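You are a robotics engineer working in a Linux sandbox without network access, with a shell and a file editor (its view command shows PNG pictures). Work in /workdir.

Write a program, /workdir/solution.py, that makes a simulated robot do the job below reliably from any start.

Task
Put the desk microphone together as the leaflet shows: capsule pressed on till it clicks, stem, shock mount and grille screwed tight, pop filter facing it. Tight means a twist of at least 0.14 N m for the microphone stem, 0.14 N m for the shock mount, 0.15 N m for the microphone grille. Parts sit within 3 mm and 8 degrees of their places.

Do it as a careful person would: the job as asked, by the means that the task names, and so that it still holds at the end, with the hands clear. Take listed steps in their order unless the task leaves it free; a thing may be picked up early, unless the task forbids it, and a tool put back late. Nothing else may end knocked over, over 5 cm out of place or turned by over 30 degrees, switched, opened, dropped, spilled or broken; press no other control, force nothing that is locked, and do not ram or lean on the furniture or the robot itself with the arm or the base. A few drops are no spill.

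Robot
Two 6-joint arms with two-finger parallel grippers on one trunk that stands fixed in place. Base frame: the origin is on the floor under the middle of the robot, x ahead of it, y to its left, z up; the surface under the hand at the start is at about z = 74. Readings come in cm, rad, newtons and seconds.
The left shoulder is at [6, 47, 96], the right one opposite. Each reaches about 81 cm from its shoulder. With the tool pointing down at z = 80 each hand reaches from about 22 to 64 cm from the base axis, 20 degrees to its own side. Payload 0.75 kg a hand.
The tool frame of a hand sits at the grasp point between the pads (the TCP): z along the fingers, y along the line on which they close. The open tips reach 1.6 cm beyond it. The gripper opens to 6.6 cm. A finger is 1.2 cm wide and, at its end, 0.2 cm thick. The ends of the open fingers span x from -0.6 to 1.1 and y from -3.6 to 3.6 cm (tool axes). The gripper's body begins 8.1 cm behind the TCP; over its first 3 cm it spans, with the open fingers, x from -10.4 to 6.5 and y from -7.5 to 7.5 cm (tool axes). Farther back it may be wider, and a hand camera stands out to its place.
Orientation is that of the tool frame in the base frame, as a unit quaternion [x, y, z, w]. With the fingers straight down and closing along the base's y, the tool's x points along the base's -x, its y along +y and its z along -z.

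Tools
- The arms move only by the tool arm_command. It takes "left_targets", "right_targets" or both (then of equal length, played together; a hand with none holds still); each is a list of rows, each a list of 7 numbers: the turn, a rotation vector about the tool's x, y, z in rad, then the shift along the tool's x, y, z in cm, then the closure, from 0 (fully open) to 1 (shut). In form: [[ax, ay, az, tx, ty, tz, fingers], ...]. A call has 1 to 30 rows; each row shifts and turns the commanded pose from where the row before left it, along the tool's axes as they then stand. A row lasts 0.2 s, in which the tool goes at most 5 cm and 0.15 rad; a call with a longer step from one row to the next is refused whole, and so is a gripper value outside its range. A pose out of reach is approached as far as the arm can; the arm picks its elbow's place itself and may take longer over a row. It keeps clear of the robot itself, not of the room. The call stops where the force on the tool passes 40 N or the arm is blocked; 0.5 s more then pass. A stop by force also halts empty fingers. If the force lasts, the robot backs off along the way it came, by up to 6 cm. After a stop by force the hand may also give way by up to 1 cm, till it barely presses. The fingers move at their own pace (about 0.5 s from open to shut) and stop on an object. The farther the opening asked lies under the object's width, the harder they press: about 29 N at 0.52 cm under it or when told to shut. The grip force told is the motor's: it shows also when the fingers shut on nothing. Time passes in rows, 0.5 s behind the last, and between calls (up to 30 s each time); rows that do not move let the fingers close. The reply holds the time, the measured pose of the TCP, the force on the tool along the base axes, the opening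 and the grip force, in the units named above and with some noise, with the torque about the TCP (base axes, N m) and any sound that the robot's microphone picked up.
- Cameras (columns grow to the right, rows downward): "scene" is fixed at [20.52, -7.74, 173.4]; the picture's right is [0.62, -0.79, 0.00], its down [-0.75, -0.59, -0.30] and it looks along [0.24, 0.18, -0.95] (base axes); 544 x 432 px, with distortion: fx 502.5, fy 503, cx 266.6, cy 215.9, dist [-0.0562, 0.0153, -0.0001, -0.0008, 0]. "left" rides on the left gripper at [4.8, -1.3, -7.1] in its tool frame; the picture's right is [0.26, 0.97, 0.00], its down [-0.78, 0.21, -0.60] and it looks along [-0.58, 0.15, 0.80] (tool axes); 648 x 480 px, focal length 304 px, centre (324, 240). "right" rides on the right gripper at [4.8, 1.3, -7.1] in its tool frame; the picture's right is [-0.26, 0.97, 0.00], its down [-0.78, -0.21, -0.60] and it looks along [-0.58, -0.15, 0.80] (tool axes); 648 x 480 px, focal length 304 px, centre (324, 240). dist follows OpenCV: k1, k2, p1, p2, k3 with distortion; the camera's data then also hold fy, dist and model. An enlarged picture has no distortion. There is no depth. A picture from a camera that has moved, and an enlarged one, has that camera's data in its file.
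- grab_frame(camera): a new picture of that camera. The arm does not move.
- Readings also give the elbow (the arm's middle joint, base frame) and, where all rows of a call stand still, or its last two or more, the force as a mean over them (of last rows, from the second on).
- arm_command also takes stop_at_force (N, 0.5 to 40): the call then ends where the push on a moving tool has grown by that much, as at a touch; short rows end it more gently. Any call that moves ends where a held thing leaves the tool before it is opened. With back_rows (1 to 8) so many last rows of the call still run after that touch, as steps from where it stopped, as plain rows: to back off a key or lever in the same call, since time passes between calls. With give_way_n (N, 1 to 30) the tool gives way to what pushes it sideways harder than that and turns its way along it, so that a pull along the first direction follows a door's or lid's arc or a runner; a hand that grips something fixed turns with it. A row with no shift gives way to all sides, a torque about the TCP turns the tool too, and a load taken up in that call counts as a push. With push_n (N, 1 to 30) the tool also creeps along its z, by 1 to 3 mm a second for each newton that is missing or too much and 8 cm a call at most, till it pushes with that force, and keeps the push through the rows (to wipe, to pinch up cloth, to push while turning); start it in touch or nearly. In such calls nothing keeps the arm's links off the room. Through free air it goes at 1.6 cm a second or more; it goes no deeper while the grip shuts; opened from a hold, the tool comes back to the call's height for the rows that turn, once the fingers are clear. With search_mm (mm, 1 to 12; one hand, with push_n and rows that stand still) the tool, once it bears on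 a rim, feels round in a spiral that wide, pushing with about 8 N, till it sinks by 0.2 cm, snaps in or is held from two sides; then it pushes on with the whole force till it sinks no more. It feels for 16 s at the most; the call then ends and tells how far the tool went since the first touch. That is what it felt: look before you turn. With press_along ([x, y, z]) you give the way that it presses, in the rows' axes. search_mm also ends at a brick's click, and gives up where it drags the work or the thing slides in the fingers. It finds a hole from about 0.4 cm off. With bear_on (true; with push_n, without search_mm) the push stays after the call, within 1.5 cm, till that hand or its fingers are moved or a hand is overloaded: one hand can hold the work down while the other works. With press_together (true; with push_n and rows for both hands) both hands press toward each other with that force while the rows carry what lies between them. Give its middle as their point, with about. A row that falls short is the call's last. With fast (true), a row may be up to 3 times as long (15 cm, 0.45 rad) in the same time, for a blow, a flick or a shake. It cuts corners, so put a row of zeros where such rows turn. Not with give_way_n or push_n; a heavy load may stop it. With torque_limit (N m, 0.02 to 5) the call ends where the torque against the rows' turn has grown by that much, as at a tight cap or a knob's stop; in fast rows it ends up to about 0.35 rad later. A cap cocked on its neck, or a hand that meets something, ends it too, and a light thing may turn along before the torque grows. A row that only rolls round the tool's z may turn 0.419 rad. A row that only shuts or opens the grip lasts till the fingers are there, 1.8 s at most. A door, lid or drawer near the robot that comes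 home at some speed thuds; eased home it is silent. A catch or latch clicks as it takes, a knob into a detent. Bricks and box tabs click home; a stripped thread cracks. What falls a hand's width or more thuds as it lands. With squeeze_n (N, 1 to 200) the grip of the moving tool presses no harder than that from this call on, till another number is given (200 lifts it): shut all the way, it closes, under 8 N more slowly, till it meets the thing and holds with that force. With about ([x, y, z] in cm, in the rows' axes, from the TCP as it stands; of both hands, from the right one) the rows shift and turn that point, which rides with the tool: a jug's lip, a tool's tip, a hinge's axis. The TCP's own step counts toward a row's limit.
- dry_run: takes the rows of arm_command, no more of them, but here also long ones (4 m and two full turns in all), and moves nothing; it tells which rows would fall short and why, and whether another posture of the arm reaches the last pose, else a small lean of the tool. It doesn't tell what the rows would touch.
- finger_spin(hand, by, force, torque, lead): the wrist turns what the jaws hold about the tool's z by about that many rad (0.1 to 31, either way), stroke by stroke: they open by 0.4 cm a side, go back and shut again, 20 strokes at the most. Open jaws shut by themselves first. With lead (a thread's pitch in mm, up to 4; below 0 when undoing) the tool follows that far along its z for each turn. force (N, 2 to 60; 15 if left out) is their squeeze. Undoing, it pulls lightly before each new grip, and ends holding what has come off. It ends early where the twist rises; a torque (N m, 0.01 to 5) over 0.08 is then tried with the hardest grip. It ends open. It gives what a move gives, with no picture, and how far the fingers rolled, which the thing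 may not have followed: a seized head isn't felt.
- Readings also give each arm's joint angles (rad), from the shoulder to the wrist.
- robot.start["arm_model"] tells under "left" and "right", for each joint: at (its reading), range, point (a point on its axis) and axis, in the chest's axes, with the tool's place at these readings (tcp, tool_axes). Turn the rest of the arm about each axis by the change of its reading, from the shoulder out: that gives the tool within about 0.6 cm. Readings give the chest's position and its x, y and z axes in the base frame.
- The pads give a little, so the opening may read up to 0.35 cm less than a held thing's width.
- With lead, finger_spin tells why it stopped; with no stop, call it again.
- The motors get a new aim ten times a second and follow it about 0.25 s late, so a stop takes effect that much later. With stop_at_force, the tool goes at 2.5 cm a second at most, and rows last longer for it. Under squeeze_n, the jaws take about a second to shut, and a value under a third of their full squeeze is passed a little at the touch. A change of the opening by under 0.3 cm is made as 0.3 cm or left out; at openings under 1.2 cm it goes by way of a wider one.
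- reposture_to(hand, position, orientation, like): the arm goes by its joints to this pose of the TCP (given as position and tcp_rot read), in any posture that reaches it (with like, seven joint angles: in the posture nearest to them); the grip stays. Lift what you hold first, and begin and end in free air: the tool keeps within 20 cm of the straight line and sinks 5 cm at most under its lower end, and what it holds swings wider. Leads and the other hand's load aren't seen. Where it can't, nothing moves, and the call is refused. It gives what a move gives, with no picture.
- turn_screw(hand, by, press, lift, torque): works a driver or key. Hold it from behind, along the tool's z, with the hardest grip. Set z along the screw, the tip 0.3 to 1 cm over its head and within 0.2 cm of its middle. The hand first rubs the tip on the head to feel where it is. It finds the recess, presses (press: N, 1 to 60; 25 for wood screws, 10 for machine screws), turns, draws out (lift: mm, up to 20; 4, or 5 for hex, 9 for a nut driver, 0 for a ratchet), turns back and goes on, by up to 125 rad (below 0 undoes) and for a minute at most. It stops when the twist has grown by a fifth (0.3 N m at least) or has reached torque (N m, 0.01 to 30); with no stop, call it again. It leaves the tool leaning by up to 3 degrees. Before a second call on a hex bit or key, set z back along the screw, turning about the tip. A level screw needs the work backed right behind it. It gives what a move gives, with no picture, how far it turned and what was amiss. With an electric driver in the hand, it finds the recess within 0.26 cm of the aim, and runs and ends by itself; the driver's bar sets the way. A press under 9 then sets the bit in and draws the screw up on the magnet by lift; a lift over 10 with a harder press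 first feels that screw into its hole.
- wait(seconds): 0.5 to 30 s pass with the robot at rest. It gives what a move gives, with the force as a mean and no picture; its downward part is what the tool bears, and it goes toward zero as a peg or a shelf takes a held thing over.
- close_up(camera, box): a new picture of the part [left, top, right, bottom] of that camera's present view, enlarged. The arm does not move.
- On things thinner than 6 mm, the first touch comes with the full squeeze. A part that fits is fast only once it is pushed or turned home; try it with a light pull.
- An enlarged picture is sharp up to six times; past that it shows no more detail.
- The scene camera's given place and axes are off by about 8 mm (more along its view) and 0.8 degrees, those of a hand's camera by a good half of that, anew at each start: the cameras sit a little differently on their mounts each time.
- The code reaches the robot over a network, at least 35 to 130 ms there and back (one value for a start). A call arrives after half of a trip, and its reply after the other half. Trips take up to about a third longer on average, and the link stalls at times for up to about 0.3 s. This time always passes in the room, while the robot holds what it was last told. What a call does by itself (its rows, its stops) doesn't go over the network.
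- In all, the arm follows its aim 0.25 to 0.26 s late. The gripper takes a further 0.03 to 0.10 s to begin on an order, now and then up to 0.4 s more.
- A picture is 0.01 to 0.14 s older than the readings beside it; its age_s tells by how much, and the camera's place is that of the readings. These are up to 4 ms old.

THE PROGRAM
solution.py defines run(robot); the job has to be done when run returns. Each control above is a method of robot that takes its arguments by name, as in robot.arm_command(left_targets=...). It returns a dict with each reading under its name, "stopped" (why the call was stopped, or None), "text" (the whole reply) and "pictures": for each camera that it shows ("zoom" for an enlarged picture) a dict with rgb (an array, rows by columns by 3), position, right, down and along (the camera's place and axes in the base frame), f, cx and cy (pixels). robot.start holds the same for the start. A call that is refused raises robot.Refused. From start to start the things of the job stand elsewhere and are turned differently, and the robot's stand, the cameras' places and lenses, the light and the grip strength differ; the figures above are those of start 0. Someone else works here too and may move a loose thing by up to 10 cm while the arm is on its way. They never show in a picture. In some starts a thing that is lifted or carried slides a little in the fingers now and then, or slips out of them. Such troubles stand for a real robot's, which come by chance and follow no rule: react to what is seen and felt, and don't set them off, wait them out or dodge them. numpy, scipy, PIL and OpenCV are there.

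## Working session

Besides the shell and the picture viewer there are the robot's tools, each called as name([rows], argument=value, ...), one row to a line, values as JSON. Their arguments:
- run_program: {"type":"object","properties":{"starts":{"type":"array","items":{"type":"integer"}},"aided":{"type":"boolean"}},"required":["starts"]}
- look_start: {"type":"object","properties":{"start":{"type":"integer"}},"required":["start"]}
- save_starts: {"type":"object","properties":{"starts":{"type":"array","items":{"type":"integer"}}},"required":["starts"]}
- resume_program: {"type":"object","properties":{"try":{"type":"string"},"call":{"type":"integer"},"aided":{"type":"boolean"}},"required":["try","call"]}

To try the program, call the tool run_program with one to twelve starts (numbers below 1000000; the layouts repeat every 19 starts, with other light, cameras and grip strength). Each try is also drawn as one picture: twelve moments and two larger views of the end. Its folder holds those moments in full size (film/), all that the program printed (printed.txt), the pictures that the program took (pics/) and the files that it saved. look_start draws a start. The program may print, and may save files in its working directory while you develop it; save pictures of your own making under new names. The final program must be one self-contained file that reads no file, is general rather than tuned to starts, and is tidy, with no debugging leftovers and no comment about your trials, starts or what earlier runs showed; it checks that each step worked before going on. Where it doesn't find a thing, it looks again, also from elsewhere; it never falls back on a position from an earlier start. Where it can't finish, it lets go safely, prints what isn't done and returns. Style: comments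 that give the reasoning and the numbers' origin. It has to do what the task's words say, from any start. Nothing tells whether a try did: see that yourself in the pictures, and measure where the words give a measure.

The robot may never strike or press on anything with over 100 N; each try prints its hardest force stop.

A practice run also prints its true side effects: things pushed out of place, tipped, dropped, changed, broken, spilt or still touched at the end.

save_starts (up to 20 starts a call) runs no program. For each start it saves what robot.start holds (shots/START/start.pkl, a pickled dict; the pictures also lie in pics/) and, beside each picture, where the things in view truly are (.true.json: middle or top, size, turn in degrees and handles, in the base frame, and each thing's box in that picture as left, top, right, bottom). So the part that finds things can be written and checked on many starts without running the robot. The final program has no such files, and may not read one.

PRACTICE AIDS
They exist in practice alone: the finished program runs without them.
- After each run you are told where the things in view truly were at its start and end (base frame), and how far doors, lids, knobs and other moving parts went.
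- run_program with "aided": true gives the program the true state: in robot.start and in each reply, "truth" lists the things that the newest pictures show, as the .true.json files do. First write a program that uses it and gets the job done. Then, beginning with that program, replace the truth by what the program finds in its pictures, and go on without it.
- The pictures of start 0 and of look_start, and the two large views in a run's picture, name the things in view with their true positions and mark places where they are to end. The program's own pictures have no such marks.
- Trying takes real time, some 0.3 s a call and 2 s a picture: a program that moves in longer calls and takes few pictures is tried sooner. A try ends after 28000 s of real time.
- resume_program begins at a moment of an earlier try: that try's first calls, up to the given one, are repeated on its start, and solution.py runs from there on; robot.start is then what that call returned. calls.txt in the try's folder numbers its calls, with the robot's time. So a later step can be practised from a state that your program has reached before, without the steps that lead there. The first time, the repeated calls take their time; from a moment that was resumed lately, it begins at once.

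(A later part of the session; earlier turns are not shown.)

```bash
cd /workdir; cat src/d_arm.py
```

```text
# ---------------------------------------------------------------- the arms

OPEN = 6.6
LINK_RADIUS = 4.5
# The robot's bench. Dry runs stop the fingertips at x = 17.3 and z = 83.3; the rest allows for the readings' errors.
BENCH = Solid(list(itertools.product((-30, 18), (-70, 70), (0, 84))))


def about(axis, angles):
    """Rotation matrices about y (axis 1) or z (axis 2), for one angle or many."""
    R = np.zeros(np.shape(angles) + (3, 3))
    i, j = (axis + 1) % 3, (axis + 2) % 3
    R[..., axis, axis] = 1
    R[..., i, i] = R[..., j, j] = np.cos(angles)
    R[..., j, i] = np.sin(angles)
    R[..., i, j] = -np.sin(angles)
    return R


class Chain:
    """An arm's geometry: shoulder swing and lift, elbow, and a ball wrist (twist, bend, roll).

    The left arm reads its swing, twist and roll the other way round; here both count like the right.
    """

    JOINTS = [0, 1, 3, 4, 5, 6]  # the readings' third joint is fixed

    def __init__(self, model, chest):
        points = np.array(model["point"]) + chest
        self.shoulder = points[1]
        upper = points[3] - points[1]
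        self.lengths = norm(np.array([upper, points[5] - points[3], model["tcp"] + chest - points[5]]))
        self.kink = np.arccos(upper[2] / self.lengths[0]) - model["at"][1]
        self.signs = np.where([1, 0, 0, 1, 0, 1], model["axis"][0][2], 1)
        # The ranges less a margin for the zero errors; it is least at the shoulder's lift, which far reaches need.
        margin = np.array([0.2, 0.05, 0.2, 0.2, 0.2, 0.2])
        self.limits = np.array(model["range"])[self.JOINTS].T + [margin, -margin]
        self.limits[0, 4] = 0.25  # with the wrist near straight, small turns take wild swings of twist and roll

    def links(self, q):
        """The elbow's and the wrist's places and the tool's pose, for one set of angles or many."""
        q = np.moveaxis(q, -1, 0)
        swing = about(2, q[0])
        forearm = swing @ about(1, q[1] + q[2])
        elbow = self.shoulder + self.lengths[0] * (swing @ about(1, q[1] + self.kink))[..., 2]
        wrist = elbow + self.lengths[1] * forearm[..., 2]
        T = np.zeros(q.shape[1:] + (4, 4)) + np.eye(4)
        T[..., :3, :3] = forearm @ about(2, q[3]) @ about(1, q[4]) @ about(2, q[5])
        T[..., :3, 3] = wrist + self.lengths[2] * T[..., :3, 2]
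        return elbow, wrist, T

    def tool(self, q):
        return self.links(q)[2]

    def to_wrist(self, T):
        return T[..., :3, 3] - self.lengths[2] * T[..., :3, 2] - self.shoulder

    def spare(self, T):
        """How much farther the arm could stretch at that tool pose."""
        return self.lengths[:2].sum() - norm(self.to_wrist(T))

    def angles(self, T):
        """The joint angles for one tool pose or many (stretching as far as it goes)."""
        wrist, (upper, fore, _) = self.to_wrist(T), self.lengths
        elbow = np.arccos(np.clip((norm(wrist) ** 2 - upper ** 2 - fore ** 2) / (2 * upper * fore), -1, 1))
        lift = (np.arctan2(norm(wrist[..., :2]), wrist[..., 2])
                - np.arctan2(fore * np.sin(elbow), upper + fore * np.cos(elbow)))
        R = about(1, -lift - elbow) @ about(2, -bearing(wrist)) @ T[..., :3, :3]
        twist = bearing(R[..., 2])
        R = about(2, -twist) @ R
        return np.stack([bearing(wrist), lift - self.kink, elbow + self.kink, twist,
                         np.arctan2(R[..., 0, 2], R[..., 2, 2]), np.arctan2(R[..., 1, 0], R[..., 1, 1])], -1)

    def reaches(self, T, spare=0.4):
        """Whether the joints are in range at that tool pose, with so much stretch left."""
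        q = self.angles(T)
        return (self.spare(T) >= spare) & ((q > self.limits[0]) & (q < self.limits[1])).all(-1)

    def within(self, T, spare=1.0):
        """The pose, drawn level toward the shoulder as far as it takes to leave that much stretch."""
        wrist = self.to_wrist(T)
        most = np.sqrt(max((self.lengths[:2].sum() - spare) ** 2 - wrist[2] ** 2, 0))
        return shift(wrist * [1, 1, 0] * min(0, most / norm(wrist[:2]) - 1)) @ T

    def backed(self, T, distance):
        """The pose from which the hand comes in to T: steeper than a leaning hand points, to pass over things."""
        direction = UP - T[:3, 2]
        return self.within(shift(distance * direction / norm(direction)) @ T, min(1, self.spare(T)))


class Arm:
    """One arm and its camera, moved in true poses: the readings corrected by the calibration."""

    def __init__(self, robot, side):
        self.robot, self.side = robot, side
        self.readings = robot.start
        self.chain = Chain(robot.start["arm_model"][side], np.array(robot.start["chest position"]))
        self.mount = inverse(self.read_pose()) @ camera_pose(robot.start["pictures"][side])
        self.errors = np.zeros(12)  # the joints' zero errors, then the turn and shift of the camera on its mount
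        self.forget_slack()
        self.gap = OPEN  # the opening asked for
        self.load, self.held = None, np.eye(4)  # the name of the part in the fingers, and its pose in the tool frame
        self.way = None  # how it was taken
        self.picture = None  # the camera's latest
        self.clicked = False  # whether something was heard to snap home as this arm moved

    def forget_slack(self):
        self.slack = np.zeros(6)  # how far friction leaves each joint behind its command
        self.doubt = np.full(6, 10.0)  # the variance of that estimate

    def read(self, name):
        return self.readings[f"{self.side}_{name}"]

    def read_pose(self):
        return shift(self.read("position")) @ turn(Rotation.from_quat(self.read("tcp_rot")).as_rotvec())

    @property
    def q(self):
        """The true joint angles. The pose reads finer than the joints, except with the wrist straight."""
        coarse = np.array(self.read("joint angles"))[Chain.JOINTS] * self.chain.signs
        fine = self.chain.angles(self.read_pose())
        return (fine if abs(fine - coarse).max() < 0.02 else coarse) + self.errors[:6]

    @property
    def pose(self):
        return self.chain.tool(self.q)

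    def pieces(self):
        return finger_pieces(self.pose, self.read("finger_gap"))

    def skin(self, q):
        """Points on the hand and forearm at these joint angles."""
        elbow, wrist, T = self.chain.links(q)
        line = np.r_[np.linspace(elbow, wrist, 10), np.linspace(wrist, apply(T, -12 * UP), 4)]
        tube = (line[:, None] + LINK_RADIUS * np.r_[np.eye(3), -np.eye(3)]).reshape(-1, 3)
        fingers = [apply(P, solid.corners) for solid, P in finger_pieces(T, self.read("finger_gap"))]
        return np.concatenate([tube, apply(T, GRIPPER_SKIN), *fingers])

    def distances(self, q, gap, points):
        """How far the points lie from the forearm, hand and load at these joint angles, up to 5 cm.

        The fingers work close to things and are guided by eye, so they are granted 0.7 cm.
        """
        elbow, wrist, T = self.chain.links(q)
        share = np.clip((points - wrist) @ (elbow - wrist) / self.chain.lengths[1] ** 2, 0, 1)
        distances = np.minimum(norm(points - wrist - share[:, None] * (elbow - wrist)) - LINK_RADIUS, 5)
        local = apply(inverse(T), points)
        near = (abs(local - [-2, 0, -6]) < [14, 13, 21]).all(1)
        local = local[near]
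        folded = np.c_[local[:, 0], abs(local[:, 1]) - gap / 2, local[:, 2]]
        distances[near] = np.min(
            [distances[near], norm(local - np.clip(local, -20 * UP, -13 * UP)) - LINK_RADIUS]
            + [solid.distance(local) for solid in GRIPPER] + [solid.distance(folded) + 0.7 for _, solid in FINGERS[3:]]
            + [solid.distance(apply(inverse(self.held), local)) + 0.7 for solid in SHAPES.get(self.load, [])], 0)
        return distances

    def clearance(self, q, gap, points):
        """The least distance from the points, the table and the bench."""
        _, wrist, T = self.chain.links(q)
        finger = FINGER.reshape(-1, 3) + Y * gap / 2
        tips = apply(T, np.r_[finger, finger * [1, -1, 1]])
        if self.load:
            tips = np.r_[tips, apply(T @ self.held, CORNERS[self.load]) + 0.5 * UP]
        gripper = apply(T, GRIPPER_SKIN)
        return min(tips[:, 2].min() + 0.7 - TABLE, gripper[:, 2].min() - TABLE, self.distances(q, gap, points).min(initial=5),
                   BENCH.distance(tips).min() + 1.2, BENCH.distance(gripper).min(), BENCH.distance(wrist) - LINK_RADIUS)

    def heading(self, point):
        return bearing(point - self.chain.shoulder)

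    def on_mount(self, errors):
        """The camera's true pose in the tool frame, given these errors."""
        return shift(errors[9:]) @ self.mount @ turn(errors[6:9])

    def look(self):
        data = self.robot.grab_frame(camera=self.side)["pictures"][self.side]
        self.picture = Picture(data, self.pose @ self.on_mount(self.errors), self.pieces())
        return self.picture

    def would_see(self, T, points, pieces):
        """Which points the camera would see at that tool pose, past the fingers, the load and these solids."""
        picture = copy.copy(self.picture)
        picture.pose = T @ self.on_mount(self.errors)
        picture.blockers = finger_pieces(T, self.read("finger_gap")) + pieces
        return picture.behind([(solid, T @ self.held) for solid in SHAPES[self.load]]).sees(points)

    def viewpoint(self, target, aside, lean, roll, distance):
        """A tool pose from which the camera sees the target in the upper part of its picture, above the fingers."""
        aim = self.mount[:3, :3] @ [0, -0.42, 1]
        sight = hand_pose(self.heading(target) + aside, lean)
        T = sight @ turn(UP * roll) @ aligning(aim / norm(aim), UP)
        return placed(T, target - distance * sight[:3, 2] - T[:3, :3] @ self.mount[:3, 3])

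    def send(self, steps, **options):
        """Run rows (turn and shift) with the present grip; tells why they were stopped, if they were."""
        rows = [[*map(float, step), 1 - self.gap / OPEN] for step in steps]
        for first in range(0, len(rows), 30):
            self.readings = self.robot.arm_command(**{f"{self.side}_targets": rows[first:first + 30]}, **options)
            self.clicked |= "snap" in str(self.readings.get("heard"))
            if self.readings["stopped"]:
                self.forget_slack()  # a stop resets the command to the reading
                break
        return self.readings["stopped"]

    def lag(self, q):
        """Sag and friction band of each joint (rad). Both grow with the lever of the hand's weight; the
        factors are the command less the reading, over moves in both directions at several reaches."""
        elbow, _, T = self.chain.links(q)
        out = np.array([np.cos(q[0]), np.sin(q[0]), 0])
        levers = np.array([0, (T[:3, 3] - self.chain.shoulder) @ out, (T[:3, 3] - elbow) @ out, 0, 0, 0])
        return -1e-3 * levers * [0, 0.39, 0.28, 0, 0, 0], 1e-3 * (abs(levers) * [0, 0.285, 0.25, 0, 0, 0] + [2, 0, 0, 3, 4, 3])

    def follow(self, path, touching=False, lead=1, **options):
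        """Go through these joint angles, one row each, leading every joint by its sag and friction."""
        start, slack, steps = self.q, self.slack, []
        command = self.chain.tool(start - self.errors[:6] + slack + self.lag(start)[0])
        for q in path:
            sag, band = self.lag(q)
            sense = np.clip((q - start) / 2e-3, -1, 1)
            slack = lead * (sense * band + (1 - abs(sense)) * np.clip(self.slack, -band, band))
            change = difference(command, self.chain.tool(q - self.errors[:6] + slack + sag))
            count = int(max(norm(change[:3]) / 0.145, norm(change[3:]) / 4.8)) + 1  # a row's limits
            for _ in range(count):
                steps.append((change.reshape(2, 3) @ command[:3, :3]).ravel() / count)
                command = nudged(command, change / count)
        stopped = self.send(steps, **options)
        if not stopped:
            self.slack = q + slack - self.q
        if not stopped and not touching:
            # In free air a joint that moved trails by just its band; what is left over is an error of the estimate.
            moved = self.q - start
            seen = np.where((abs(moved) > 3e-3) & (moved * (q - start) > 0), np.sign(moved) * band,
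                            np.clip(self.slack, -band, band))
            self.doubt += 0.05 + (abs(q - start).max() / 0.1) ** 2
            gain = self.doubt / (self.doubt + 1) * (seen != self.slack)
            self.slack += gain * (seen - self.slack)
            self.doubt *= 1 - gain
        return stopped

    def line(self, goal, step=1.5):
        start = self.pose
        change = difference(start, goal)
        count = int(max(norm(change[:3]) / 0.1, norm(change[3:]) / step)) + 1
        return [self.chain.angles(nudged(start, change * k / count)) for k in range(1, count + 1)]

    def arc(self, corners):
        """Joint angles from corner to corner, spaced to 1.6 cm and 0.12 rad of the tool: a stretched arm
        that is driven faster trails so far that it counts as blocked."""
        path = []
        for a, b in zip(corners, corners[1:]):
            fine = np.linspace(a, b, 60)
            T = self.chain.tool(fine)
            turned = Rotation.from_matrix(T[1:, :3, :3] @ T[:-1, :3, :3].transpose(0, 2, 1)).magnitude()
            rows = np.r_[0, np.cumsum(np.maximum(norm(np.diff(T[:, :3, 3], axis=0)) / 1.6, turned / 0.12))]
            for share in np.interp(np.linspace(0, rows[-1], int(rows[-1]) + 2)[1:], rows, np.linspace(0, 1, 60)):
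                path.append(a + (b - a) * share)
        return path

    def move(self, goal, **options):
        return self.follow(self.line(goal), **options)

    def glide(self, goal, step=1.0):
        """A straight move in short calls, each aimed anew; it keeps within about 0.1 cm of the line."""
        start = self.pose
        change = difference(start, goal)
        count = int(norm(change[3:]) / step) + 1
        for k in range(1, count + 1):
            self.move(nudged(start, change * k / count))

    def arrive(self, goal):
        """Glide to a pose that has to be met closely; tells whether it was."""
        self.glide(goal, 0.8)
        for _ in range(2):
            if norm((self.pose - goal)[:3, 3]) > 0.12:
                self.move(goal)
        return norm((self.pose - goal)[:3, 3]) < 0.5

    def ease(self):
        """Take the command back to where the arm stands, so that it neither pushes nor creeps on when jolted."""
        self.follow([self.q], touching=True, lead=0)

    def lower(self, goal, deepest, give=0.25):
        """Feel straight down through goal until the hand trails by give, which takes a few newtons, or is
        deepest below it. Returns the height over goal at which it ended."""
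        aim = height = self.pose[2, 3] - goal[2, 3]
        while height - aim < give and height > -deepest:
            aim = min(aim, height) - 0.2
            self.move(shift(UP * aim) @ goal, touching=True)
            height = self.pose[2, 3] - goal[2, 3]
        return height

    def fingers(self, gap):
        self.gap = min(gap, OPEN)
        self.send([np.zeros(6)])
        return self.read("finger_gap")
```

```bash
cd /workdir; grep -an "INSERT grille" runs/075_start58/log.txt | cut -c1-150; grep -a "tap\|INSERT grille\|trouble\|GRIP" runs/075_start58/log.txt | awk '$1>600' | cut -c1-140 | head -70
```

```text
310: 908  1357 INSERT grille l lean60 c3.4 at[ 37.  -11.5  89.5] q[-0.9  0.8  1.1 -1.1  0.9  1.6]
394:1083  1598 INSERT grille r lean30 c1.0 at[ 37.  -11.5  89.3] q[ 0.9  0.2  1.9 -0.3  0.6  0.5]
478:1259  1835 INSERT grille r lean30 c4.0 at[ 37.  -11.5  89.3] q[ 0.9  0.2  1.9 -0.3  0.6  0.5]
562:1430  2071 INSERT grille r lean-30 c2.2 at[ 37.  -11.5  89.3] q[ 1.   0.7  1.1 -0.4  1.6 -0.9]
646:1610  2313 INSERT grille r lean50 c2.8 at[ 36.9 -11.5  89.6] q[ 1.1  0.7  1.2 -0.7  1.7  2.1]
754:1911  2722 INSERT grille r lean-50 c3.7 at[ 37.  -11.5  89.5] q[ 1.2  0.7  1.3 -0.8  1.6 -1. ]
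901:2329  3350 INSERT grille l lean-30 c4.2 at[ 37.  -11.5  89.5] q[-1.   0.8  0.8 -0.2  1.  -2.8]
 625   986 GRIP body r lean40 c2.8 at[62.6 -7.5 74. ] q[ 0.7  1.1  0.8 -0.5  0.7  0.9]
 676  1041    tap [0. 0.] at [ 0.01  0.   -1.01] F [-0.6, 0.1, -0.6]
 695  1057 GRIP capsule r lean30 c2.9 at[54.6 -4.4 74. ] q[ 0.7  1.   1.1  0.2  0.6 -0.3]
 731  1101    tap [-0.29  0.41] at [-0.27  0.49 -0.03] F [-0.9, -1.0, 6.0]
 735  1104    tap [0. 0.] at [-0.03 -0.01 -0.37] F [-0.1, 0.2, 0.8]
 772  1140 GRIP grille l lean40 c2.0 at[41.6 11.8 74. ] q[-0.5  1.   1.1 -0.6  1.4  2.2]
 798  1178 !! trouble: dropped
 834  1232 !! trouble: the grille is not on its seat
 850  1281 GRIP grille l lean-39 c3.3 at[34.5  9.6 78.5] q[-1.2  1.   1.2  0.6  1.4  0.8]
 887  1337 GRIP grille l lean-30 c2.4 at[33.3  5.5 76.2] q[-0.7  0.8  1.5 -0.6  1.  -1.2]
 908  1357 INSERT grille l lean60 c3.4 at[ 37.  -11.5  89.5] q[-0.9  0.8  1.1 -1.1  0.9  1.6]
 926  1386    tap [ 0.49 -0.12] at [ 0.3  -0.26  0.89] F [-4.0, 5.8, 3.4]
 930  1389    tap [-0.49  0.12] at [-0.37  0.11  0.78] F [-0.5, 2.5, 4.5]
 949  1411    tap [ 0.48 -0.12] at [ 0.31 -0.29  0.96] F [-3.7, 5.3, 4.2]
 953  1414    tap [-0.48  0.12] at [-0.23  0.17  0.83] F [-0.4, 3.5, 6.5]
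 972  1437    tap [ 0.48 -0.12] at [ 0.27 -0.29  0.99] F [-2.2, 3.7, 7.0]
 976  1440    tap [-0.48  0.12] at [-0.23  0.23  0.85] F [-0.6, 5.2, 7.9]
 995  1462    tap [ 0.49 -0.12] at [ 0.31 -0.33  0.99] F [-4.8, 6.7, 4.8]
 999  1465    tap [-0.49  0.12] at [-0.12  0.09  0.86] F [0.3, 3.3, 6.2]
1001  1466 !! trouble: the grille doesn't find its seat
1061  1558 GRIP grille r lean27 c1.0 at[38.2  9.6 74.1] q[ 1.1  1.   1.   0.   0.7 -0.1]
1083  1598 INSERT grille r lean30 c1.0 at[ 37.  -11.5  89.3] q[ 0.9  0.2  1.9 -0.3  0.6  0.5]
1103  1627    tap [-0.32  0.38] at [-0.28  0.6   0.57] F [-4.5, 2.2, 8.0]
1107  1630    tap [ 0.32 -0.38] at [ 0.37 -0.34  0.74] F [-1.7, 3.0, 7.5]
1127  1654    tap [-0.3  0.4] at [-0.37  0.68  0.68] F [-4.1, 2.7, 6.8]
1131  1657    tap [ 0.3 -0.4] at [ 0.33 -0.24  0.9 ] F [-2.3, 3.1, 6.0]
1149  1679    tap [-0.3  0.4] at [-0.36  0.72  0.69] F [-4.6, 3.5, 8.5]
1153  1682    tap [ 0.3 -0.4] at [ 0.26 -0.2   0.88] F [-2.8, 3.1, 7.0]
1171  1704    tap [-0.3  0.4] at [-0.34  0.67  0.71] F [-3.4, 4.3, 6.5]
1175  1707    tap [ 0.3 -0.4] at [ 0.28 -0.26  0.92] F [-4.1, 3.6, 7.4]
1177  1708 !! trouble: the grille doesn't find its seat
1238  1798 GRIP grille r lean28 c1.0 at[38.1 10.2 74.1] q[ 1.1  1.   0.9 -0.   0.7  0. ]
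1259  1835 INSERT grille r lean30 c4.0 at[ 37.  -11.5  89.3] q[ 0.9  0.2  1.9 -0.3  0.6  0.5]
1279  1866    tap [-0.3  0.4] at [-0.43  0.75  0.71] F [-3.5, 4.0, 8.1]
1283  1869    tap [ 0.3 -0.4] at [ 0.19 -0.16  0.95] F [-3.4, 3.7, 8.5]
1301  1892    tap [-0.3  0.4] at [-0.46  0.62  0.75] F [-4.6, 3.3, 7.6]
1305  1895    tap [ 0.3 -0.4] at [ 0.27 -0.25  0.99] F [-3.7, 3.8, 7.9]
1323  1917    tap [-0.3  0.4] at [-0.38  0.69  0.73] F [-2.9, 4.8, 8.1]
1327  1920    tap [ 0.3 -0.4] at [ 0.31 -0.07  0.94] F [-4.1, 3.0, 8.1]
1345  1941    tap [-0.29  0.4 ] at [-0.22  0.56  0.75] F [-3.3, 4.3, 7.2]
1349  1945    tap [ 0.29 -0.4 ] at [ 0.31 -0.28  0.93] F [-4.9, 1.9, 8.8]
1351  1946 !! trouble: the grille doesn't find its seat
1409  2033 GRIP grille r lean-28 c3.1 at[38.1 10.2 74.1] q[ 1.1  1.   1.  -0.2  0.7 -2.8]
1430  2071 INSERT grille r lean-30 c2.2 at[ 37.  -11.5  89.3] q[ 1.   0.7  1.1 -0.4  1.6 -0.9]
1451  2102    tap [-0.45 -0.22] at [-0.11 -0.47  0.8 ] F [1.3, -4.7, 7.2]
1455  2105    tap [0.45 0.22] at [0.5  0.22 0.95] F [1.3, -4.4, 8.0]
1475  2128    tap [-0.45 -0.22] at [-0.12 -0.52  0.85] F [3.2, -3.7, 6.8]
1479  2131    tap [0.45 0.22] at [0.5  0.19 0.93] F [1.4, -4.9, 6.3]
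1499  2154    tap [-0.45 -0.22] at [-0.11 -0.45  0.88] F [1.9, -4.7, 8.2]
1503  2157    tap [0.45 0.22] at [0.59 0.12 0.91] F [1.1, -2.5, 11.6]
1523  2180    tap [-0.45 -0.22] at [-0.12 -0.42  0.92] F [2.3, -3.4, 4.4]
1527  2183    tap [0.45 0.22] at [0.55 0.14 0.93] F [1.1, -2.8, 10.3]
1529  2184 !! trouble: the grille doesn't find its seat
1588  2274 GRIP grille r lean50 c2.9 at[39.1 11.6 74.1] q[ 1.2  1.1  1.  -1.1  0.7  1.6]
1610  2313 INSERT grille r lean50 c2.8 at[ 36.9 -11.5  89.6] q[ 1.1  0.7  1.2 -0.7  1.7  2.1]
1650  2358    tap [0.4  0.29] at [ 0.41  0.35 -1.23] F [-0.4, 0.4, 0.5]
1690  2395    tap [0.4 0.3] at [ 0.43  0.32 -1.3 ] F [-0.4, 0.5, 1.8]
1728  2432    tap [0.4 0.3] at [ 0.49  0.33 -1.21] F [-1.0, 0.4, 0.9]
1768  2468    tap [0.39 0.31] at [ 0.43  0.36 -1.26] F [0.4, 0.1, 0.9]
1772  2471 !! trouble: the grille doesn't find its seat
1791  2496 !! trouble: the grille is not where it was expected
1852  2636 GRIP grille l lean-40 c3.3 at[36.9  8.6 78.5] q[-1.1  1.   1.1  0.6  1.4  0.9]
1888  2690 GRIP grille r lean40 c2.2 at[42.1 11.9 76.2] q[ 1.1  1.   1.1 -0.5  0.4  0.7]
1911  2722 INSERT grille r lean-50 c3.7 at[ 37.  -11.5  89.5] q[ 1.2  0.7  1.3 -0.8  1.6 -1. ]
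1928  2750    tap [-0.36 -0.35] at [ 0.27 -0.7   1.22] F [7.2, -1.0, 6.3]
1932  2753    tap [0.36 0.35] at [0.39 0.44 0.94] F [5.3, -1.7, 7.7]
1943  2769    tap [-0.36 -0.34] at [-0.27 -0.36  1.06] F [1.7, -2.5, 8.1]
1957  2780    tap [0.36 0.34] at [ 0.68  0.37 -1.39] F [2.9, -3.4, 6.9]
1983  2808    tap [-0.36 -0.35] at [-0.35 -0.33 -1.3 ] F [0.8, 1.5, 0.2]
2007  2833    tap [-0.36 -0.35] at [-0.35 -0.36 -1.24] F [0.0, -0.5, 0.4]
```

```bash
cd /workdir; awk '$1+0>=772 && $1+0<=935' runs/075_start58/log.txt | grep -av "CHECKPOINT" | sed 's/  */ /g' | cut -c1-190; echo ....; awk '$1+0>=1588 && $1+0<=1700' runs/075_start58/log.txt | grep -av "CHECKPOINT" | sed 's/  */ /g' | cut -c1-190
```

```text
 772 1140 sight built q0.87 l104 d [0.4 0.1 0. ] [-0.01 0.02 0.04] err [-0.09 -0.08 0.04] tilt 0 pic 130
 772 1140 insp capsule q0.81 l19 d [ 0.1 0.1 -0. ] [-0.02 -0.02 -0.15] err [-0.07 -0.22 0.07] tilt 0 pic 130
 772 1140 inspL capsule q0.82 l19 d [ 0. 0.2 -0. ] [-0.01 -0.02 -0.21] err [-0.06 -0.22 0.01] tilt 0 pic 130
 772 1140 GRIP grille l lean40 c2.0 at[41.6 11.8 74. ] q[-0.5 1. 1.1 -0.6 1.4 2.2]
 777 1157 find grille q0.81 l15 d [-0. 0. -0.] [-0.12 0.11 -0.16] err [-0.27 0.02 -0.14] tilt 0 pic 131
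 781 1160 find grille q0.82 l20 d [0. 0. 0.] [0.18 0.09 0.01] err [-0.08 0.1 -0.13] tilt 0 pic 132
 788 1166 gap 4.03
 793 1169 meas grille q0.78 l15 d [-0.1 0.2 0. ] [ 0.01 -0.03 0.07] err [-0.2 0.09 -0.22] tilt 0 pic 133
 793 1169 measL grille q0.77 l15 d [-1. 0.8 0. ] [-0.01 -0.05 0.07] err [-0.2 0.1 -0.22] tilt 0 pic 133
 793 1169 measLS grille q0.76 l16 d [ 0.1 -8.3 0.5] [-0.59 -0.84 1.78] err [-1.13 -0.73 -0.33] tilt 0 pic 133
 798 1178 RESULT DROP grille from [42.28 11.32 82.2 ] to ([34.7, 9.6, 76.2], -14.0, 180)
 798 1178 !! trouble: dropped
 798 1178 TROUBLE
 798 1178 let go left grille [42.43 10.88 85.67] F [-1.0, 1.3, -1.3]
 834 1232 sight built q0.86 l111 d [ 0.2 -0. 0. ] [-0.02 0.1 0.04] err [-0.11 0.01 0.04] tilt 0 pic 151
 834 1232 insp grille q0.39 l20 d [ 0.1 -0.1 0. ] [-0.1 -0.04 -0.19] err [ 2.1 -20.9 15.43] tilt 180 pic 151
 834 1232 inspL grille q0.61 l19 d [ 3.5 -14.2 -0.1] [-0.35 -0.14 -1.57] err [ 1.31 -21.13 13.98] tilt 180 pic 151
 834 1232 !! trouble: the grille is not on its seat
 838 1248 sight built q0.82 l126 d [-0.2 -0. -0.8] [ 0.08 -0.05 0.08] err [-0.03 -0.03 0.08] tilt 0 pic 152
 838 1248 insp grille q0.46 l20 d [-0.1 -0.1 0. ] [-0.05 0.1 -0.2 ] err [ 2.22 -20.67 15.46] tilt 180 pic 152
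 838 1248 inspL grille q0.63 l19 d [-13.7 -3.4 -0. ] [-0.21 0.42 -1.51] err [ 1.93 -19.83 14.09] tilt 180 pic 152
 838 1248 there grille False
 842 1262 sight built q0.84 l110 d [ 0.4 -0. 0.9] [0.05 0.01 0.08] err [ 0.02 -0.03 0.08] tilt 0 pic 153
 842 1262 insp grille q0.42 l20 d [0.2 0. 0. ] [-0. -0.11 -0.2 ] err [ 2.33 -21.07 15.45] tilt 180 pic 153
 842 1262 inspL grille q0.57 l19 d [15.2 0.3 0. ] [-0.13 -0.44 -1.46] err [ 2.21 -21.96 14.12] tilt 180 pic 153
 842 1262 there grille False
 842 1262 examine grille [34.67 9.33 76.26]
 849 1281 stance grille 179 [-0.25 0.03 -0.07] ([34.7, 9.6, 76.2], -14.0, 180)
 850 1281 poses base[ 39. -11.]:[ 0.02 -0.03 0.08] board[ 54. -21.]:None post[ 53. -16.]:[0.06 0.15 0.03] filter[ 55. -24.]:[ 0.24 0.23 -0.01] foam[ 41. -29.]:[-0.04 -0.12 -0.03] stem[ 37. -
 850 1281 GRIP grille l lean-39 c3.3 at[34.5 9.6 78.5] q[-1.2 1. 1.2 0.6 1.4 0.8]
 853 1300 find grille q0.84 l30 d [ 0. -0.1 -0. ] [ 0.11 0.01 -0.05] err [-0.14 0.04 0.09] tilt 180 pic 158
 857 1303 find grille q0.85 l29 d [ 0.1 -0.1 -0. ] [ 0. -0.01 0.01] err [-0.13 0.04 0.1 ] tilt 180 pic 159
 864 1309 gap 4.03
 869 1312 meas grille q0.96 l24 d [ 0.1 -0.1 -0. ] [-0.01 0.05 0.09] err [-0.15 0.13 0.13] tilt 179 pic 160
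 869 1312 measL grille q0.97 l23 d [-0.5 -1.1 -0.2] [-0.02 0.06 0.08] err [-0.12 0.11 0.12] tilt 179 pic 160
 869 1312 measLS grille q0.96 l23 d [-0.4 -1.2 -0.5] [-0.02 0.06 1.87] err [-0.11 0.12 0.12] tilt 179 pic 160
 869 1312 PUT l lean50 c3.1 at[33.4 5.4 76.2] q[-1.2 1. 1.1 0.8 1.5 -2.3]
 872 1323 meas grille q0.94 l24 d [ 0. -0. 0.] [ 0. 0.01 -0. ] err [-0.27 -0.01 -0.15] tilt 91 pic 161
 872 1323 measL grille q0.94 l23 d [0.2 0. 0.9] [ 0.01 0. -0.01] err [-0.28 0.01 -0.15] tilt 91 pic 161
 872 1323 measLS grille q0.94 l24 d [0. 0.7 1.2] [0.02 0.01 1.8 ] err [-0.28 0.02 -0.17] tilt 91 pic 161
 880 1330 let go left grille [33.46 5.37 75.97] F [-2.5, 1.3, 5.5]
 886 1335 find grille q0.95 l32 d [ 0.3 -0.3 1.3] [-0.08 0.09 -0.21] err [-0.24 0. -0.12] tilt 90 pic 162
 887 1337 GRIP grille l lean-30 c2.4 at[33.3 5.5 76.2] q[-0.7 0.8 1.5 -0.6 1. -1.2]
 890 1343 find grille q0.89 l17 d [ 0. -0. 0.6] [-0.01 -0.05 -0.06] err [-0.26 -0.03 0.03] tilt 90 pic 163
 895 1346 find grille q0.90 l17 d [ 0.1 -0.1 -0. ] [-0.04 -0.01 -0.01] err [-0.3 -0.05 0.02] tilt 90 pic 164
 903 1354 gap 4.0
 908 1357 meas grille q0.91 l14 d [ 0.4 -0.4 0. ] [0.08 0.14 0.05] err [-0.29 -0.09 0.03] tilt 90 pic 165
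 908 1357 measL grille q0.89 l14 d [ 1.2 -1.4 0.1] [0.1 0.15 0. ] err [-0.28 -0.08 0.03] tilt 90 pic 165
 908 1357 measLS grille q0.80 l17 d [-3.2 3.6 2.8] [-0.52 -0.71 -0.4 ] err [-0.97 -0.87 -2.43] tilt 90 pic 165
 908 1357 INSERT grille l lean60 c3.4 at[ 37. -11.5 89.5] q[-0.9 0.8 1.1 -1.1 0.9 1.6]
 910 1368 outlook -2.5 3.9
 916 1372 meas grille q0.93 l14 d [-0.2 0.1 0. ] [ 0. -0.02 -0.02] err [-0.09 0.05 -0.22] tilt 1 pic 166
 916 1372 measL grille q0.88 l13 d [-0.6 0.6 -0. ] [-0.01 -0.03 -0.01] err [-0.08 0.05 -0.21] tilt 1 pic 166
 916 1372 measLS grille q0.71 l15 d [ 2.6 -2.3 0. ] [ 0.06 -0.66 1.42] err [-0.12 -0.71 -0.59] tilt 1 pic 166
 916 1372 sight built q0.82 l36 d [ 0.2 -0. 0.4] [-0.05 0.05 -0.1 ] err [-0.03 0.01 -0.1 ] tilt 0 pic 166
 916 1372 insp body q0.88 l30 d [ 0.3 -0. -0. ] [-0. 0.03 -0. ] err [-0.01 -0.04 -0.05] tilt 0 pic 166
 916 1372 inspL body q0.86 l30 d [0.6 0. 0. ] [-0. 0.08 -0. ] err [-0.01 -0.02 -0.05] tilt 0 pic 166
 916 1372 outlook -2.5 3.9
 918 1376 meas grille q0.88 l14 d [-0.3 0.1 0. ] [-0. -0.01 0. ] err [-0. 0.05 -0.15] tilt 1 pic 167
 918 1376 measL grille q0.92 l14 d [-1. 0.7 0. ] [-0.02 -0.03 0.02] err [ 0.01 0.06 -0.14] tilt 1 pic 167
 918 1376 measLS grille q0.90 l13 d [-0.5 0.5 0. ] [-0.02 -0.02 1.8 ] err [ 0. 0.05 -0.15] tilt 1 pic 167
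 918 1376 sight built q0.79 l46 d [ 0.1 -0.1 -0.5] [ 0.02 -0.02 -0.08] err [-0.01 -0.01 -0.08] tilt 0 pic 167
 918 1376 insp body q0.80 l39 d [ 0.1 -0.2 0. ] [ 0.02 -0. -0.01] err [-0.01 -0.05 -0.04] tilt 0 pic 167
 918 1376 inspL body q0.86 l40 d [-0.1 -0.3 0. ] [ 0.03 -0.04 -0. ] err [-0. -0.07 -0.04] tilt 0 pic 167
 926 1386 tap [ 0.49 -0.12] at [ 0.3 -0.26 0.89] F [-4.0, 5.8, 3.4]
 930 1389 tap [-0.49 0.12] at [-0.37 0.11 0.78] F [-0.5, 2.5, 4.5]
 930 1389 outlook -5.0 5.8
....
1588 2274 poses base[ 39. -11.]:[-0.04 -0.1 0.16] board[ 54. -21.]:None post[ 53. -16.]:[0.06 0.15 0.03] filter[ 55. -24.]:[ 0.24 0.23 -0.01] foam[ 41. -29.]:[-0.04 -0.12 -0.03] grille[39. 1
1588 2274 GRIP grille r lean50 c2.9 at[39.1 11.6 74.1] q[ 1.2 1.1 1. -1.1 0.7 1.6]
1593 2300 find grille q0.76 l9 d [-0. 0. -0.] [-0.13 -0.18 -0.08] err [-0.32 -0.09 -0.01] tilt 0 pic 295
1598 2304 find grille q0.75 l15 d [-0. 0. -0.] [ 0.12 0.03 -0.15] err [-0.21 -0.06 -0.16] tilt 0 pic 296
1605 2310 gap 4.07
1610 2313 meas grille q0.88 l14 d [-0. -0.1 -0. ] [ 0.02 -0.03 -0.11] err [-0.24 -0.07 -0.23] tilt 0 pic 297
1610 2313 measL grille q0.89 l15 d [-0.7 -1.3 -0.1] [ 0.06 -0.05 -0.1 ] err [-0.25 -0.06 -0.22] tilt 0 pic 297
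1610 2313 measLS grille q0.89 l15 d [-0.5 -1. -0.2] [ 0.05 -0.04 1.69] err [-0.25 -0.06 -0.23] tilt 0 pic 297
1610 2313 INSERT grille r lean50 c2.8 at[ 36.9 -11.5 89.6] q[ 1.1 0.7 1.2 -0.7 1.7 2.1]
1612 2323 outlook -5.0 7.8
1622 2330 meas grille q0.81 l16 d [ 0. 0. -0.] [ 0. 0. -0.] err [-0.05 -0.18 -0.21] tilt 1 pic 298
1622 2330 measL grille q0.80 l15 d [-1.5 0.3 -0.2] [-0. -0.04 0.01] err [-0.04 -0.16 -0.2 ] tilt 1 pic 298
1622 2330 measLS grille q0.76 l15 d [-3.9 -2.9 -0.3] [ 0.32 -0.39 -0.17] err [ 0.16 -0.42 -2.2 ] tilt 1 pic 298
1622 2330 sight built q0.70 l51 d [-0.1 0.1 -0.4] [-0.01 0.1 -0.16] err [-0.04 0. -0.16] tilt 0 pic 298
1622 2330 insp body q0.84 l33 d [-0. 0.1 0. ] [ 0. -0. -0.] err [ 0. -0.1 -0.11] tilt 0 pic 298
1622 2330 inspL body q0.83 l33 d [-0. 0.2 0. ] [-0.01 -0. -0.01] err [ 0. -0.1 -0.12] tilt 0 pic 298
1622 2330 outlook -5.0 10.3
1627 2337 meas grille q0.64 l14 d [ 0. 0. -0.] [-0.08 0.06 0.08] err [-0.14 -0.01 -2.19] tilt 5 pic 299
1627 2337 measL grille q0.63 l14 d [-0.2 0.9 0.2] [-0.13 0.05 -0.01] err [-0.15 -0.01 -2.28] tilt 5 pic 299
1627 2337 measLS grille q0.60 l15 d [-2.8 -3. -0.1] [ 0.61 -0.65 1.36] err [ 0.44 -0.61 -2.7 ] tilt 5 pic 299
1627 2337 sight built q0.78 l44 d [-0.1 0. 0.4] [-0. 0.02 -0.11] err [-0.04 0.03 -0.11] tilt 0 pic 299
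1627 2337 insp body q0.87 l34 d [-0.1 -0. 0. ] [ 0.01 -0.02 -0. ] err [-0.01 -0.1 -0.07] tilt 0 pic 299
1627 2337 inspL body q0.88 l35 d [-0.3 -0.5 0. ] [ 0.16 -0.1 -0.05] err [ 0.1 -0.17 -0.12] tilt 0 pic 299
1650 2358 tap [0.4 0.29] at [ 0.41 0.35 -1.23] F [-0.4, 0.4, 0.5]
1650 2358 outlook -5.0 10.3
1663 2368 meas grille q0.65 l14 d [-0.1 -0.1 0. ] [ 0.11 -0.12 -0.13] err [ 0.08 -0.27 -2.3 ] tilt 5 pic 300
1663 2368 measL grille q0.70 l15 d [-3.5 -4.1 -0.8] [ 0.72 -0.7 -0.16] err [ 0.53 -0.72 -2.35] tilt 5 pic 300
1663 2368 measLS grille q0.65 l14 d [-3.4 -2.6 -0. ] [ 0.27 -0.34 1.31] err [ 0.14 -0.36 -2.67] tilt 5 pic 300
1663 2368 sight built q0.76 l44 d [0. 0.1 0.5] [-0.09 -0.19 -0.11] err [-0.03 0.04 -0.11] tilt 0 pic 300
1663 2368 insp body q0.84 l28 d [0. 0.1 0. ] [-0.02 0. 0.01] err [-0.01 -0.01 -0.05] tilt 0 pic 300
1663 2368 inspL body q0.81 l29 d [-0.1 0.2 0. ] [-0.11 0.02 0.05] err [-0.09 0.03 -0.01] tilt 0 pic 300
1663 2368 outlook -5.0 10.3
1665 2372 meas grille q0.67 l14 d [-0. -0. 0.] [ 0.01 -0.01 0.01] err [ 0. -0.27 -2.27] tilt 5 pic 301
1665 2372 measL grille q0.71 l15 d [-4.2 -4.8 -0.1] [ 0.66 -0.63 -0.03] err [ 0.46 -0.72 -2.33] tilt 5 pic 301
1665 2372 measLS grille q0.67 l14 d [-1.9 -1.4 0.1] [ 0.1 -0.14 1.45] err [ 0.04 -0.32 -2.63] tilt 5 pic 301
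1665 2372 sight built q0.76 l49 d [-0. 0. 0.4] [ 0.09 -0.07 -0.15] err [ 0.06 -0.03 -0.15] tilt 0 pic 301
1665 2372 insp body q0.83 l33 d [-0.1 -0.1 0. ] [ 0.02 -0.02 0. ] err [ 0.1 -0.09 -0.09] tilt 0 pic 301
1665 2372 inspL body q0.80 l32 d [-0.3 -0.3 0. ] [ 0.08 -0.06 -0.01] err [ 0.15 -0.11 -0.11] tilt 0 pic 301
1690 2395 tap [0.4 0.3] at [ 0.43 0.32 -1.3 ] F [-0.4, 0.5, 1.8]
1690 2395 outlook -5.0 10.3
```

```bash
cd /workdir; cat src/g_hand.py
```

```text
# ---------------------------------------------------------------- handling parts

class Handler(Planner):
    """Takes parts, sets them down and slides the base, each time guided by the hand's own camera."""

    touched = None  # the part that a hand has last gone for

    def find(self, arm, name, guess, doubt, turned=0.1):
        """The pose of a loose part that should be about doubt (cm) and turned (rad) from the guess."""
        tilting = 0.02 if name in RACKED else 0.01
        yawing = 0.001 if name in ROUND and abs(guess[2, 2]) > 0.5 else turned
        fit = best_fit([self.look(arm).behind(self.pieces([name]))], SHAPES[name], guess,
                       [tilting, tilting, yawing, doubt, doubt, 0.25], shift(middle(name, guess)))
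        if fit.quality < 0.42:
            self.refute(name, f"the {name} is not where it was expected")
        self.poses[name] = fit.pose
        return fit.pose

    def sight(self, picture, turned=0.06):
        """Find all that is fast as one shape; it may have turned about the stud by about that much (rad)."""
        base = levelled("base", self.poses["base"])
        solids = [solid.moved(BUILT[name]) for name in self.fast for solid in SHAPES[name]]
        fit = best_fit([picture.behind(self.pieces(self.fast))], solids, base, [0.01, 0.01, turned, 0.4, 0.4, 0.25],
                       shift(apply(base, STUD)))
        if fit.length < 5:  # from close above, a wide part may hide all that is under it
            return
        if fit.quality < 0.35:
            raise Trouble("the microphone is not where it was")
        self.poses |= {name: fit.pose @ BUILT[name] for name in self.built}

    def measure(self, arm):
        """Find how the load sits in the fingers; returns the picture, with the load as a thing in the way.

        The pads centre it and square it up, but it may slide between them and pivot, most easily about y.
        """
        name, T, picture = arm.load, arm.pose, self.look(arm)
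        planned = inverse(arm.way.grasp.tool)
        guess = T @ shift(PAD - apply(planned @ inverse(arm.held), PAD)) @ planned  # as planned, but slid as last seen
        solids = SHAPES[name]
        if name == "foam":  # it narrows as a whole between the fingers
            solids = [solid.moved(np.diag([1, 0.955, 1, 1])) for solid in solids]
        firm, loose = [0.003, 0.015, 0.003, 0.3, 0.08, 0.3], [0.05, 0.15, 0.05, 0.55, 0.08, 0.55]
        fit, pivoted, sunk = (best_fit([picture], solids, shift(-drop * UP) @ guess, sigma, T @ shift(PAD))
                              for drop, sigma in ((0, firm), (0, loose), (1.8, loose)))
        if pivoted.quality > fit.quality + 0.1:  # one picture tells a pivot to 3 degrees only, so it must be plain
            fit = pivoted
        lead = -0.08 if name == "grille" else 0.1  # the grille's mesh offers edges to a wrong fit too
        if sunk.quality > fit.quality + lead and (fit.pose - sunk.pose)[2, 3] > 1:
            fit = sunk
        if fit.quality < (0.5 if name == "foam" else 0.35) or arm.read("finger_gap") < 0.3:
            raise Trouble(f"the {name} is not in the fingers")
        arm.held = inverse(T) @ fit.pose
        return picture.behind([(solid, fit.pose) for solid in SHAPES[name]])

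    def close_at(self, arm, T, name, width):
        """Foam would be squashed flat by the full force, so it is only narrowed by 0.3 cm."""
        if not arm.arrive(T):
            raise Trouble(f"the fingers don't get to the {name}")
        arm.ease()
        if abs(arm.fingers(width - 0.3 if name == "foam" else 0) - width) > 0.6:
            raise Trouble(f"the fingers have missed the {name}")

    def grip(self, name, way):
        """Close the fingers on a loose part, finding it anew twice on the way in."""
        arm, tool, pose, self.touched = way.arm, way.grasp.tool, way.pose, name
        self.use(arm)
        arm.fingers(opening(way.grasp.width))
        with self.blaming(self.missed, name, way):
            self.travel(arm, arm.chain.angles(arm.chain.backed(pose @ tool, 7)))
            pose = self.find(arm, name, pose, 0.8)
            for back in (6.5, 3.5):
                arm.glide(arm.chain.backed(pose @ tool, back), 1.5)
            self.close_at(arm, self.find(arm, name, pose, 0.3, 0.04) @ tool, name, way.grasp.width)

    def take(self, name, way):
        arm = way.arm
        self.grip(name, way)
        arm.load, arm.way, arm.held = name, way, inverse(way.grasp.tool)
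        from_table, lifted = self.on_table(name), shift(2.5 * UP) @ arm.pose
        del self.poses[name]
        arm.glide(lifted, 0.7)  # straight up, which frees a part from its peg
        self.measure(arm)
        if from_table and norm(apply(way.grasp.tool @ arm.held, PAD) - PAD) > 1.1:  # the pads are 2 cm long
            self.put(way._replace(pose=shift(-2.5 * UP) @ lifted @ inverse(way.grasp.tool)))
            raise Askew(f"the {name} has slid in the fingers")

    def let_go(self, arm, gap, back=4):
        """Stop pushing, so that the hand doesn't spring when it opens, and back away."""
        arm.ease()
        arm.fingers(gap)
        if arm.load == "filter":  # fingers that held its foot have the disc over them
            arm.glide(arm.pose @ shift(-2 * UP), 0.7)
        arm.load = None
        arm.glide(arm.chain.backed(arm.pose, back), 1.4)

    def put(self, way):
        """Set the load down on the table."""
        arm, name = way.arm, way.arm.load
        self.travel(arm, arm.chain.angles(shift(2.5 * UP) @ way.pose @ way.grasp.tool))
        self.measure(arm)
        goal = way.pose @ inverse(arm.held)
        arm.glide(shift(0.8 * UP) @ goal)
        arm.lower(goal, 1.2)
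        self.let_go(arm, opening(way.grasp.width))
        self.poses[name], self.missed[name][:] = way.pose, 0
        self.find(arm, name, way.pose, 0.5)
        arm.move(arm.chain.backed(arm.pose, 3))

    def arrange(self, urgent):
        """Move the parts that stand in the way, or that no easy hold takes to their seats. If one can't be
        taken, and can't wait until its turn has cleared the way, what obstructs the arm is moved first."""
        moves = collections.Counter()
        for _ in range(16):
            loose = [name for name in ORDER if name not in self.built and (name in urgent or not self.racked(name))]
            hindering = self.in_the_way(self.site)
            todo = [name for name in loose
                    if name in hindering or self.carriage(name)[0] >= (10 if moves[name] < 2 else np.inf)]
            costs = {name: cheapest(self.holds(name))[0] for name in ORDER if name not in self.built}
            movable = [name for name in costs if costs[name] < np.inf and moves[name] < 4]
            name, avoid = min((name for name in todo if name in movable), key=costs.get, default=None), ()
            for stuck in todo:
                if not name and (stuck in urgent + hindering
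                                 or cheapest(self.holds(stuck, None, self.onward(stuck)))[0] == np.inf):
                    name, avoid = self.obstructor(stuck, [other for other in movable if moves[other] < 3])
                if not name and stuck in urgent:
                    self.refute(stuck, f"no hand can get at the {stuck}")
            if not name:
                return
            pick, put = self.staging(name, avoid)
            moves[name] += 1 if pick else 4
            if pick:
                self.take(name, pick)
                self.put(put)
        raise Trouble("the parts can't be laid out within reach")

    def slide(self):
        """Slide the base to the site by its stud, or by what is screwed on it: it is heavier than a hand may lift."""
        handle = self.fast[:3][-1]
        for _ in range(6):
            if norm((self.site - self.poses["base"])[:2, 3]) < 1.5:
                self.spot = apply(self.poses["base"], STUD)
                return
            way, step = self.leg(handle)
            arm = way.arm
            self.grip(handle, way)
            start, aim = arm.pose, step
            for _ in range(4):  # against the base's friction the hand trails by up to 3 cm, so it aims beyond
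                if arm.follow(arm.line(shift(aim) @ start, 0.8), touching=True):
                    raise Trouble("the base has slipped out of the fingers, or met something")
                gone = (arm.pose - start)[:3, 3] * [1, 1, 0]
                if norm(step - gone) < 0.6:
                    break
                aim = aim + step - gone
            self.poses |= {name: shift(gone) @ self.poses[name] for name in self.built}
            self.let_go(arm, opening(way.grasp.width), 7)
            self.sight(self.look(arm), 0.3)  # it swings round behind the stud
        raise Trouble("the base doesn't come to its place")
```

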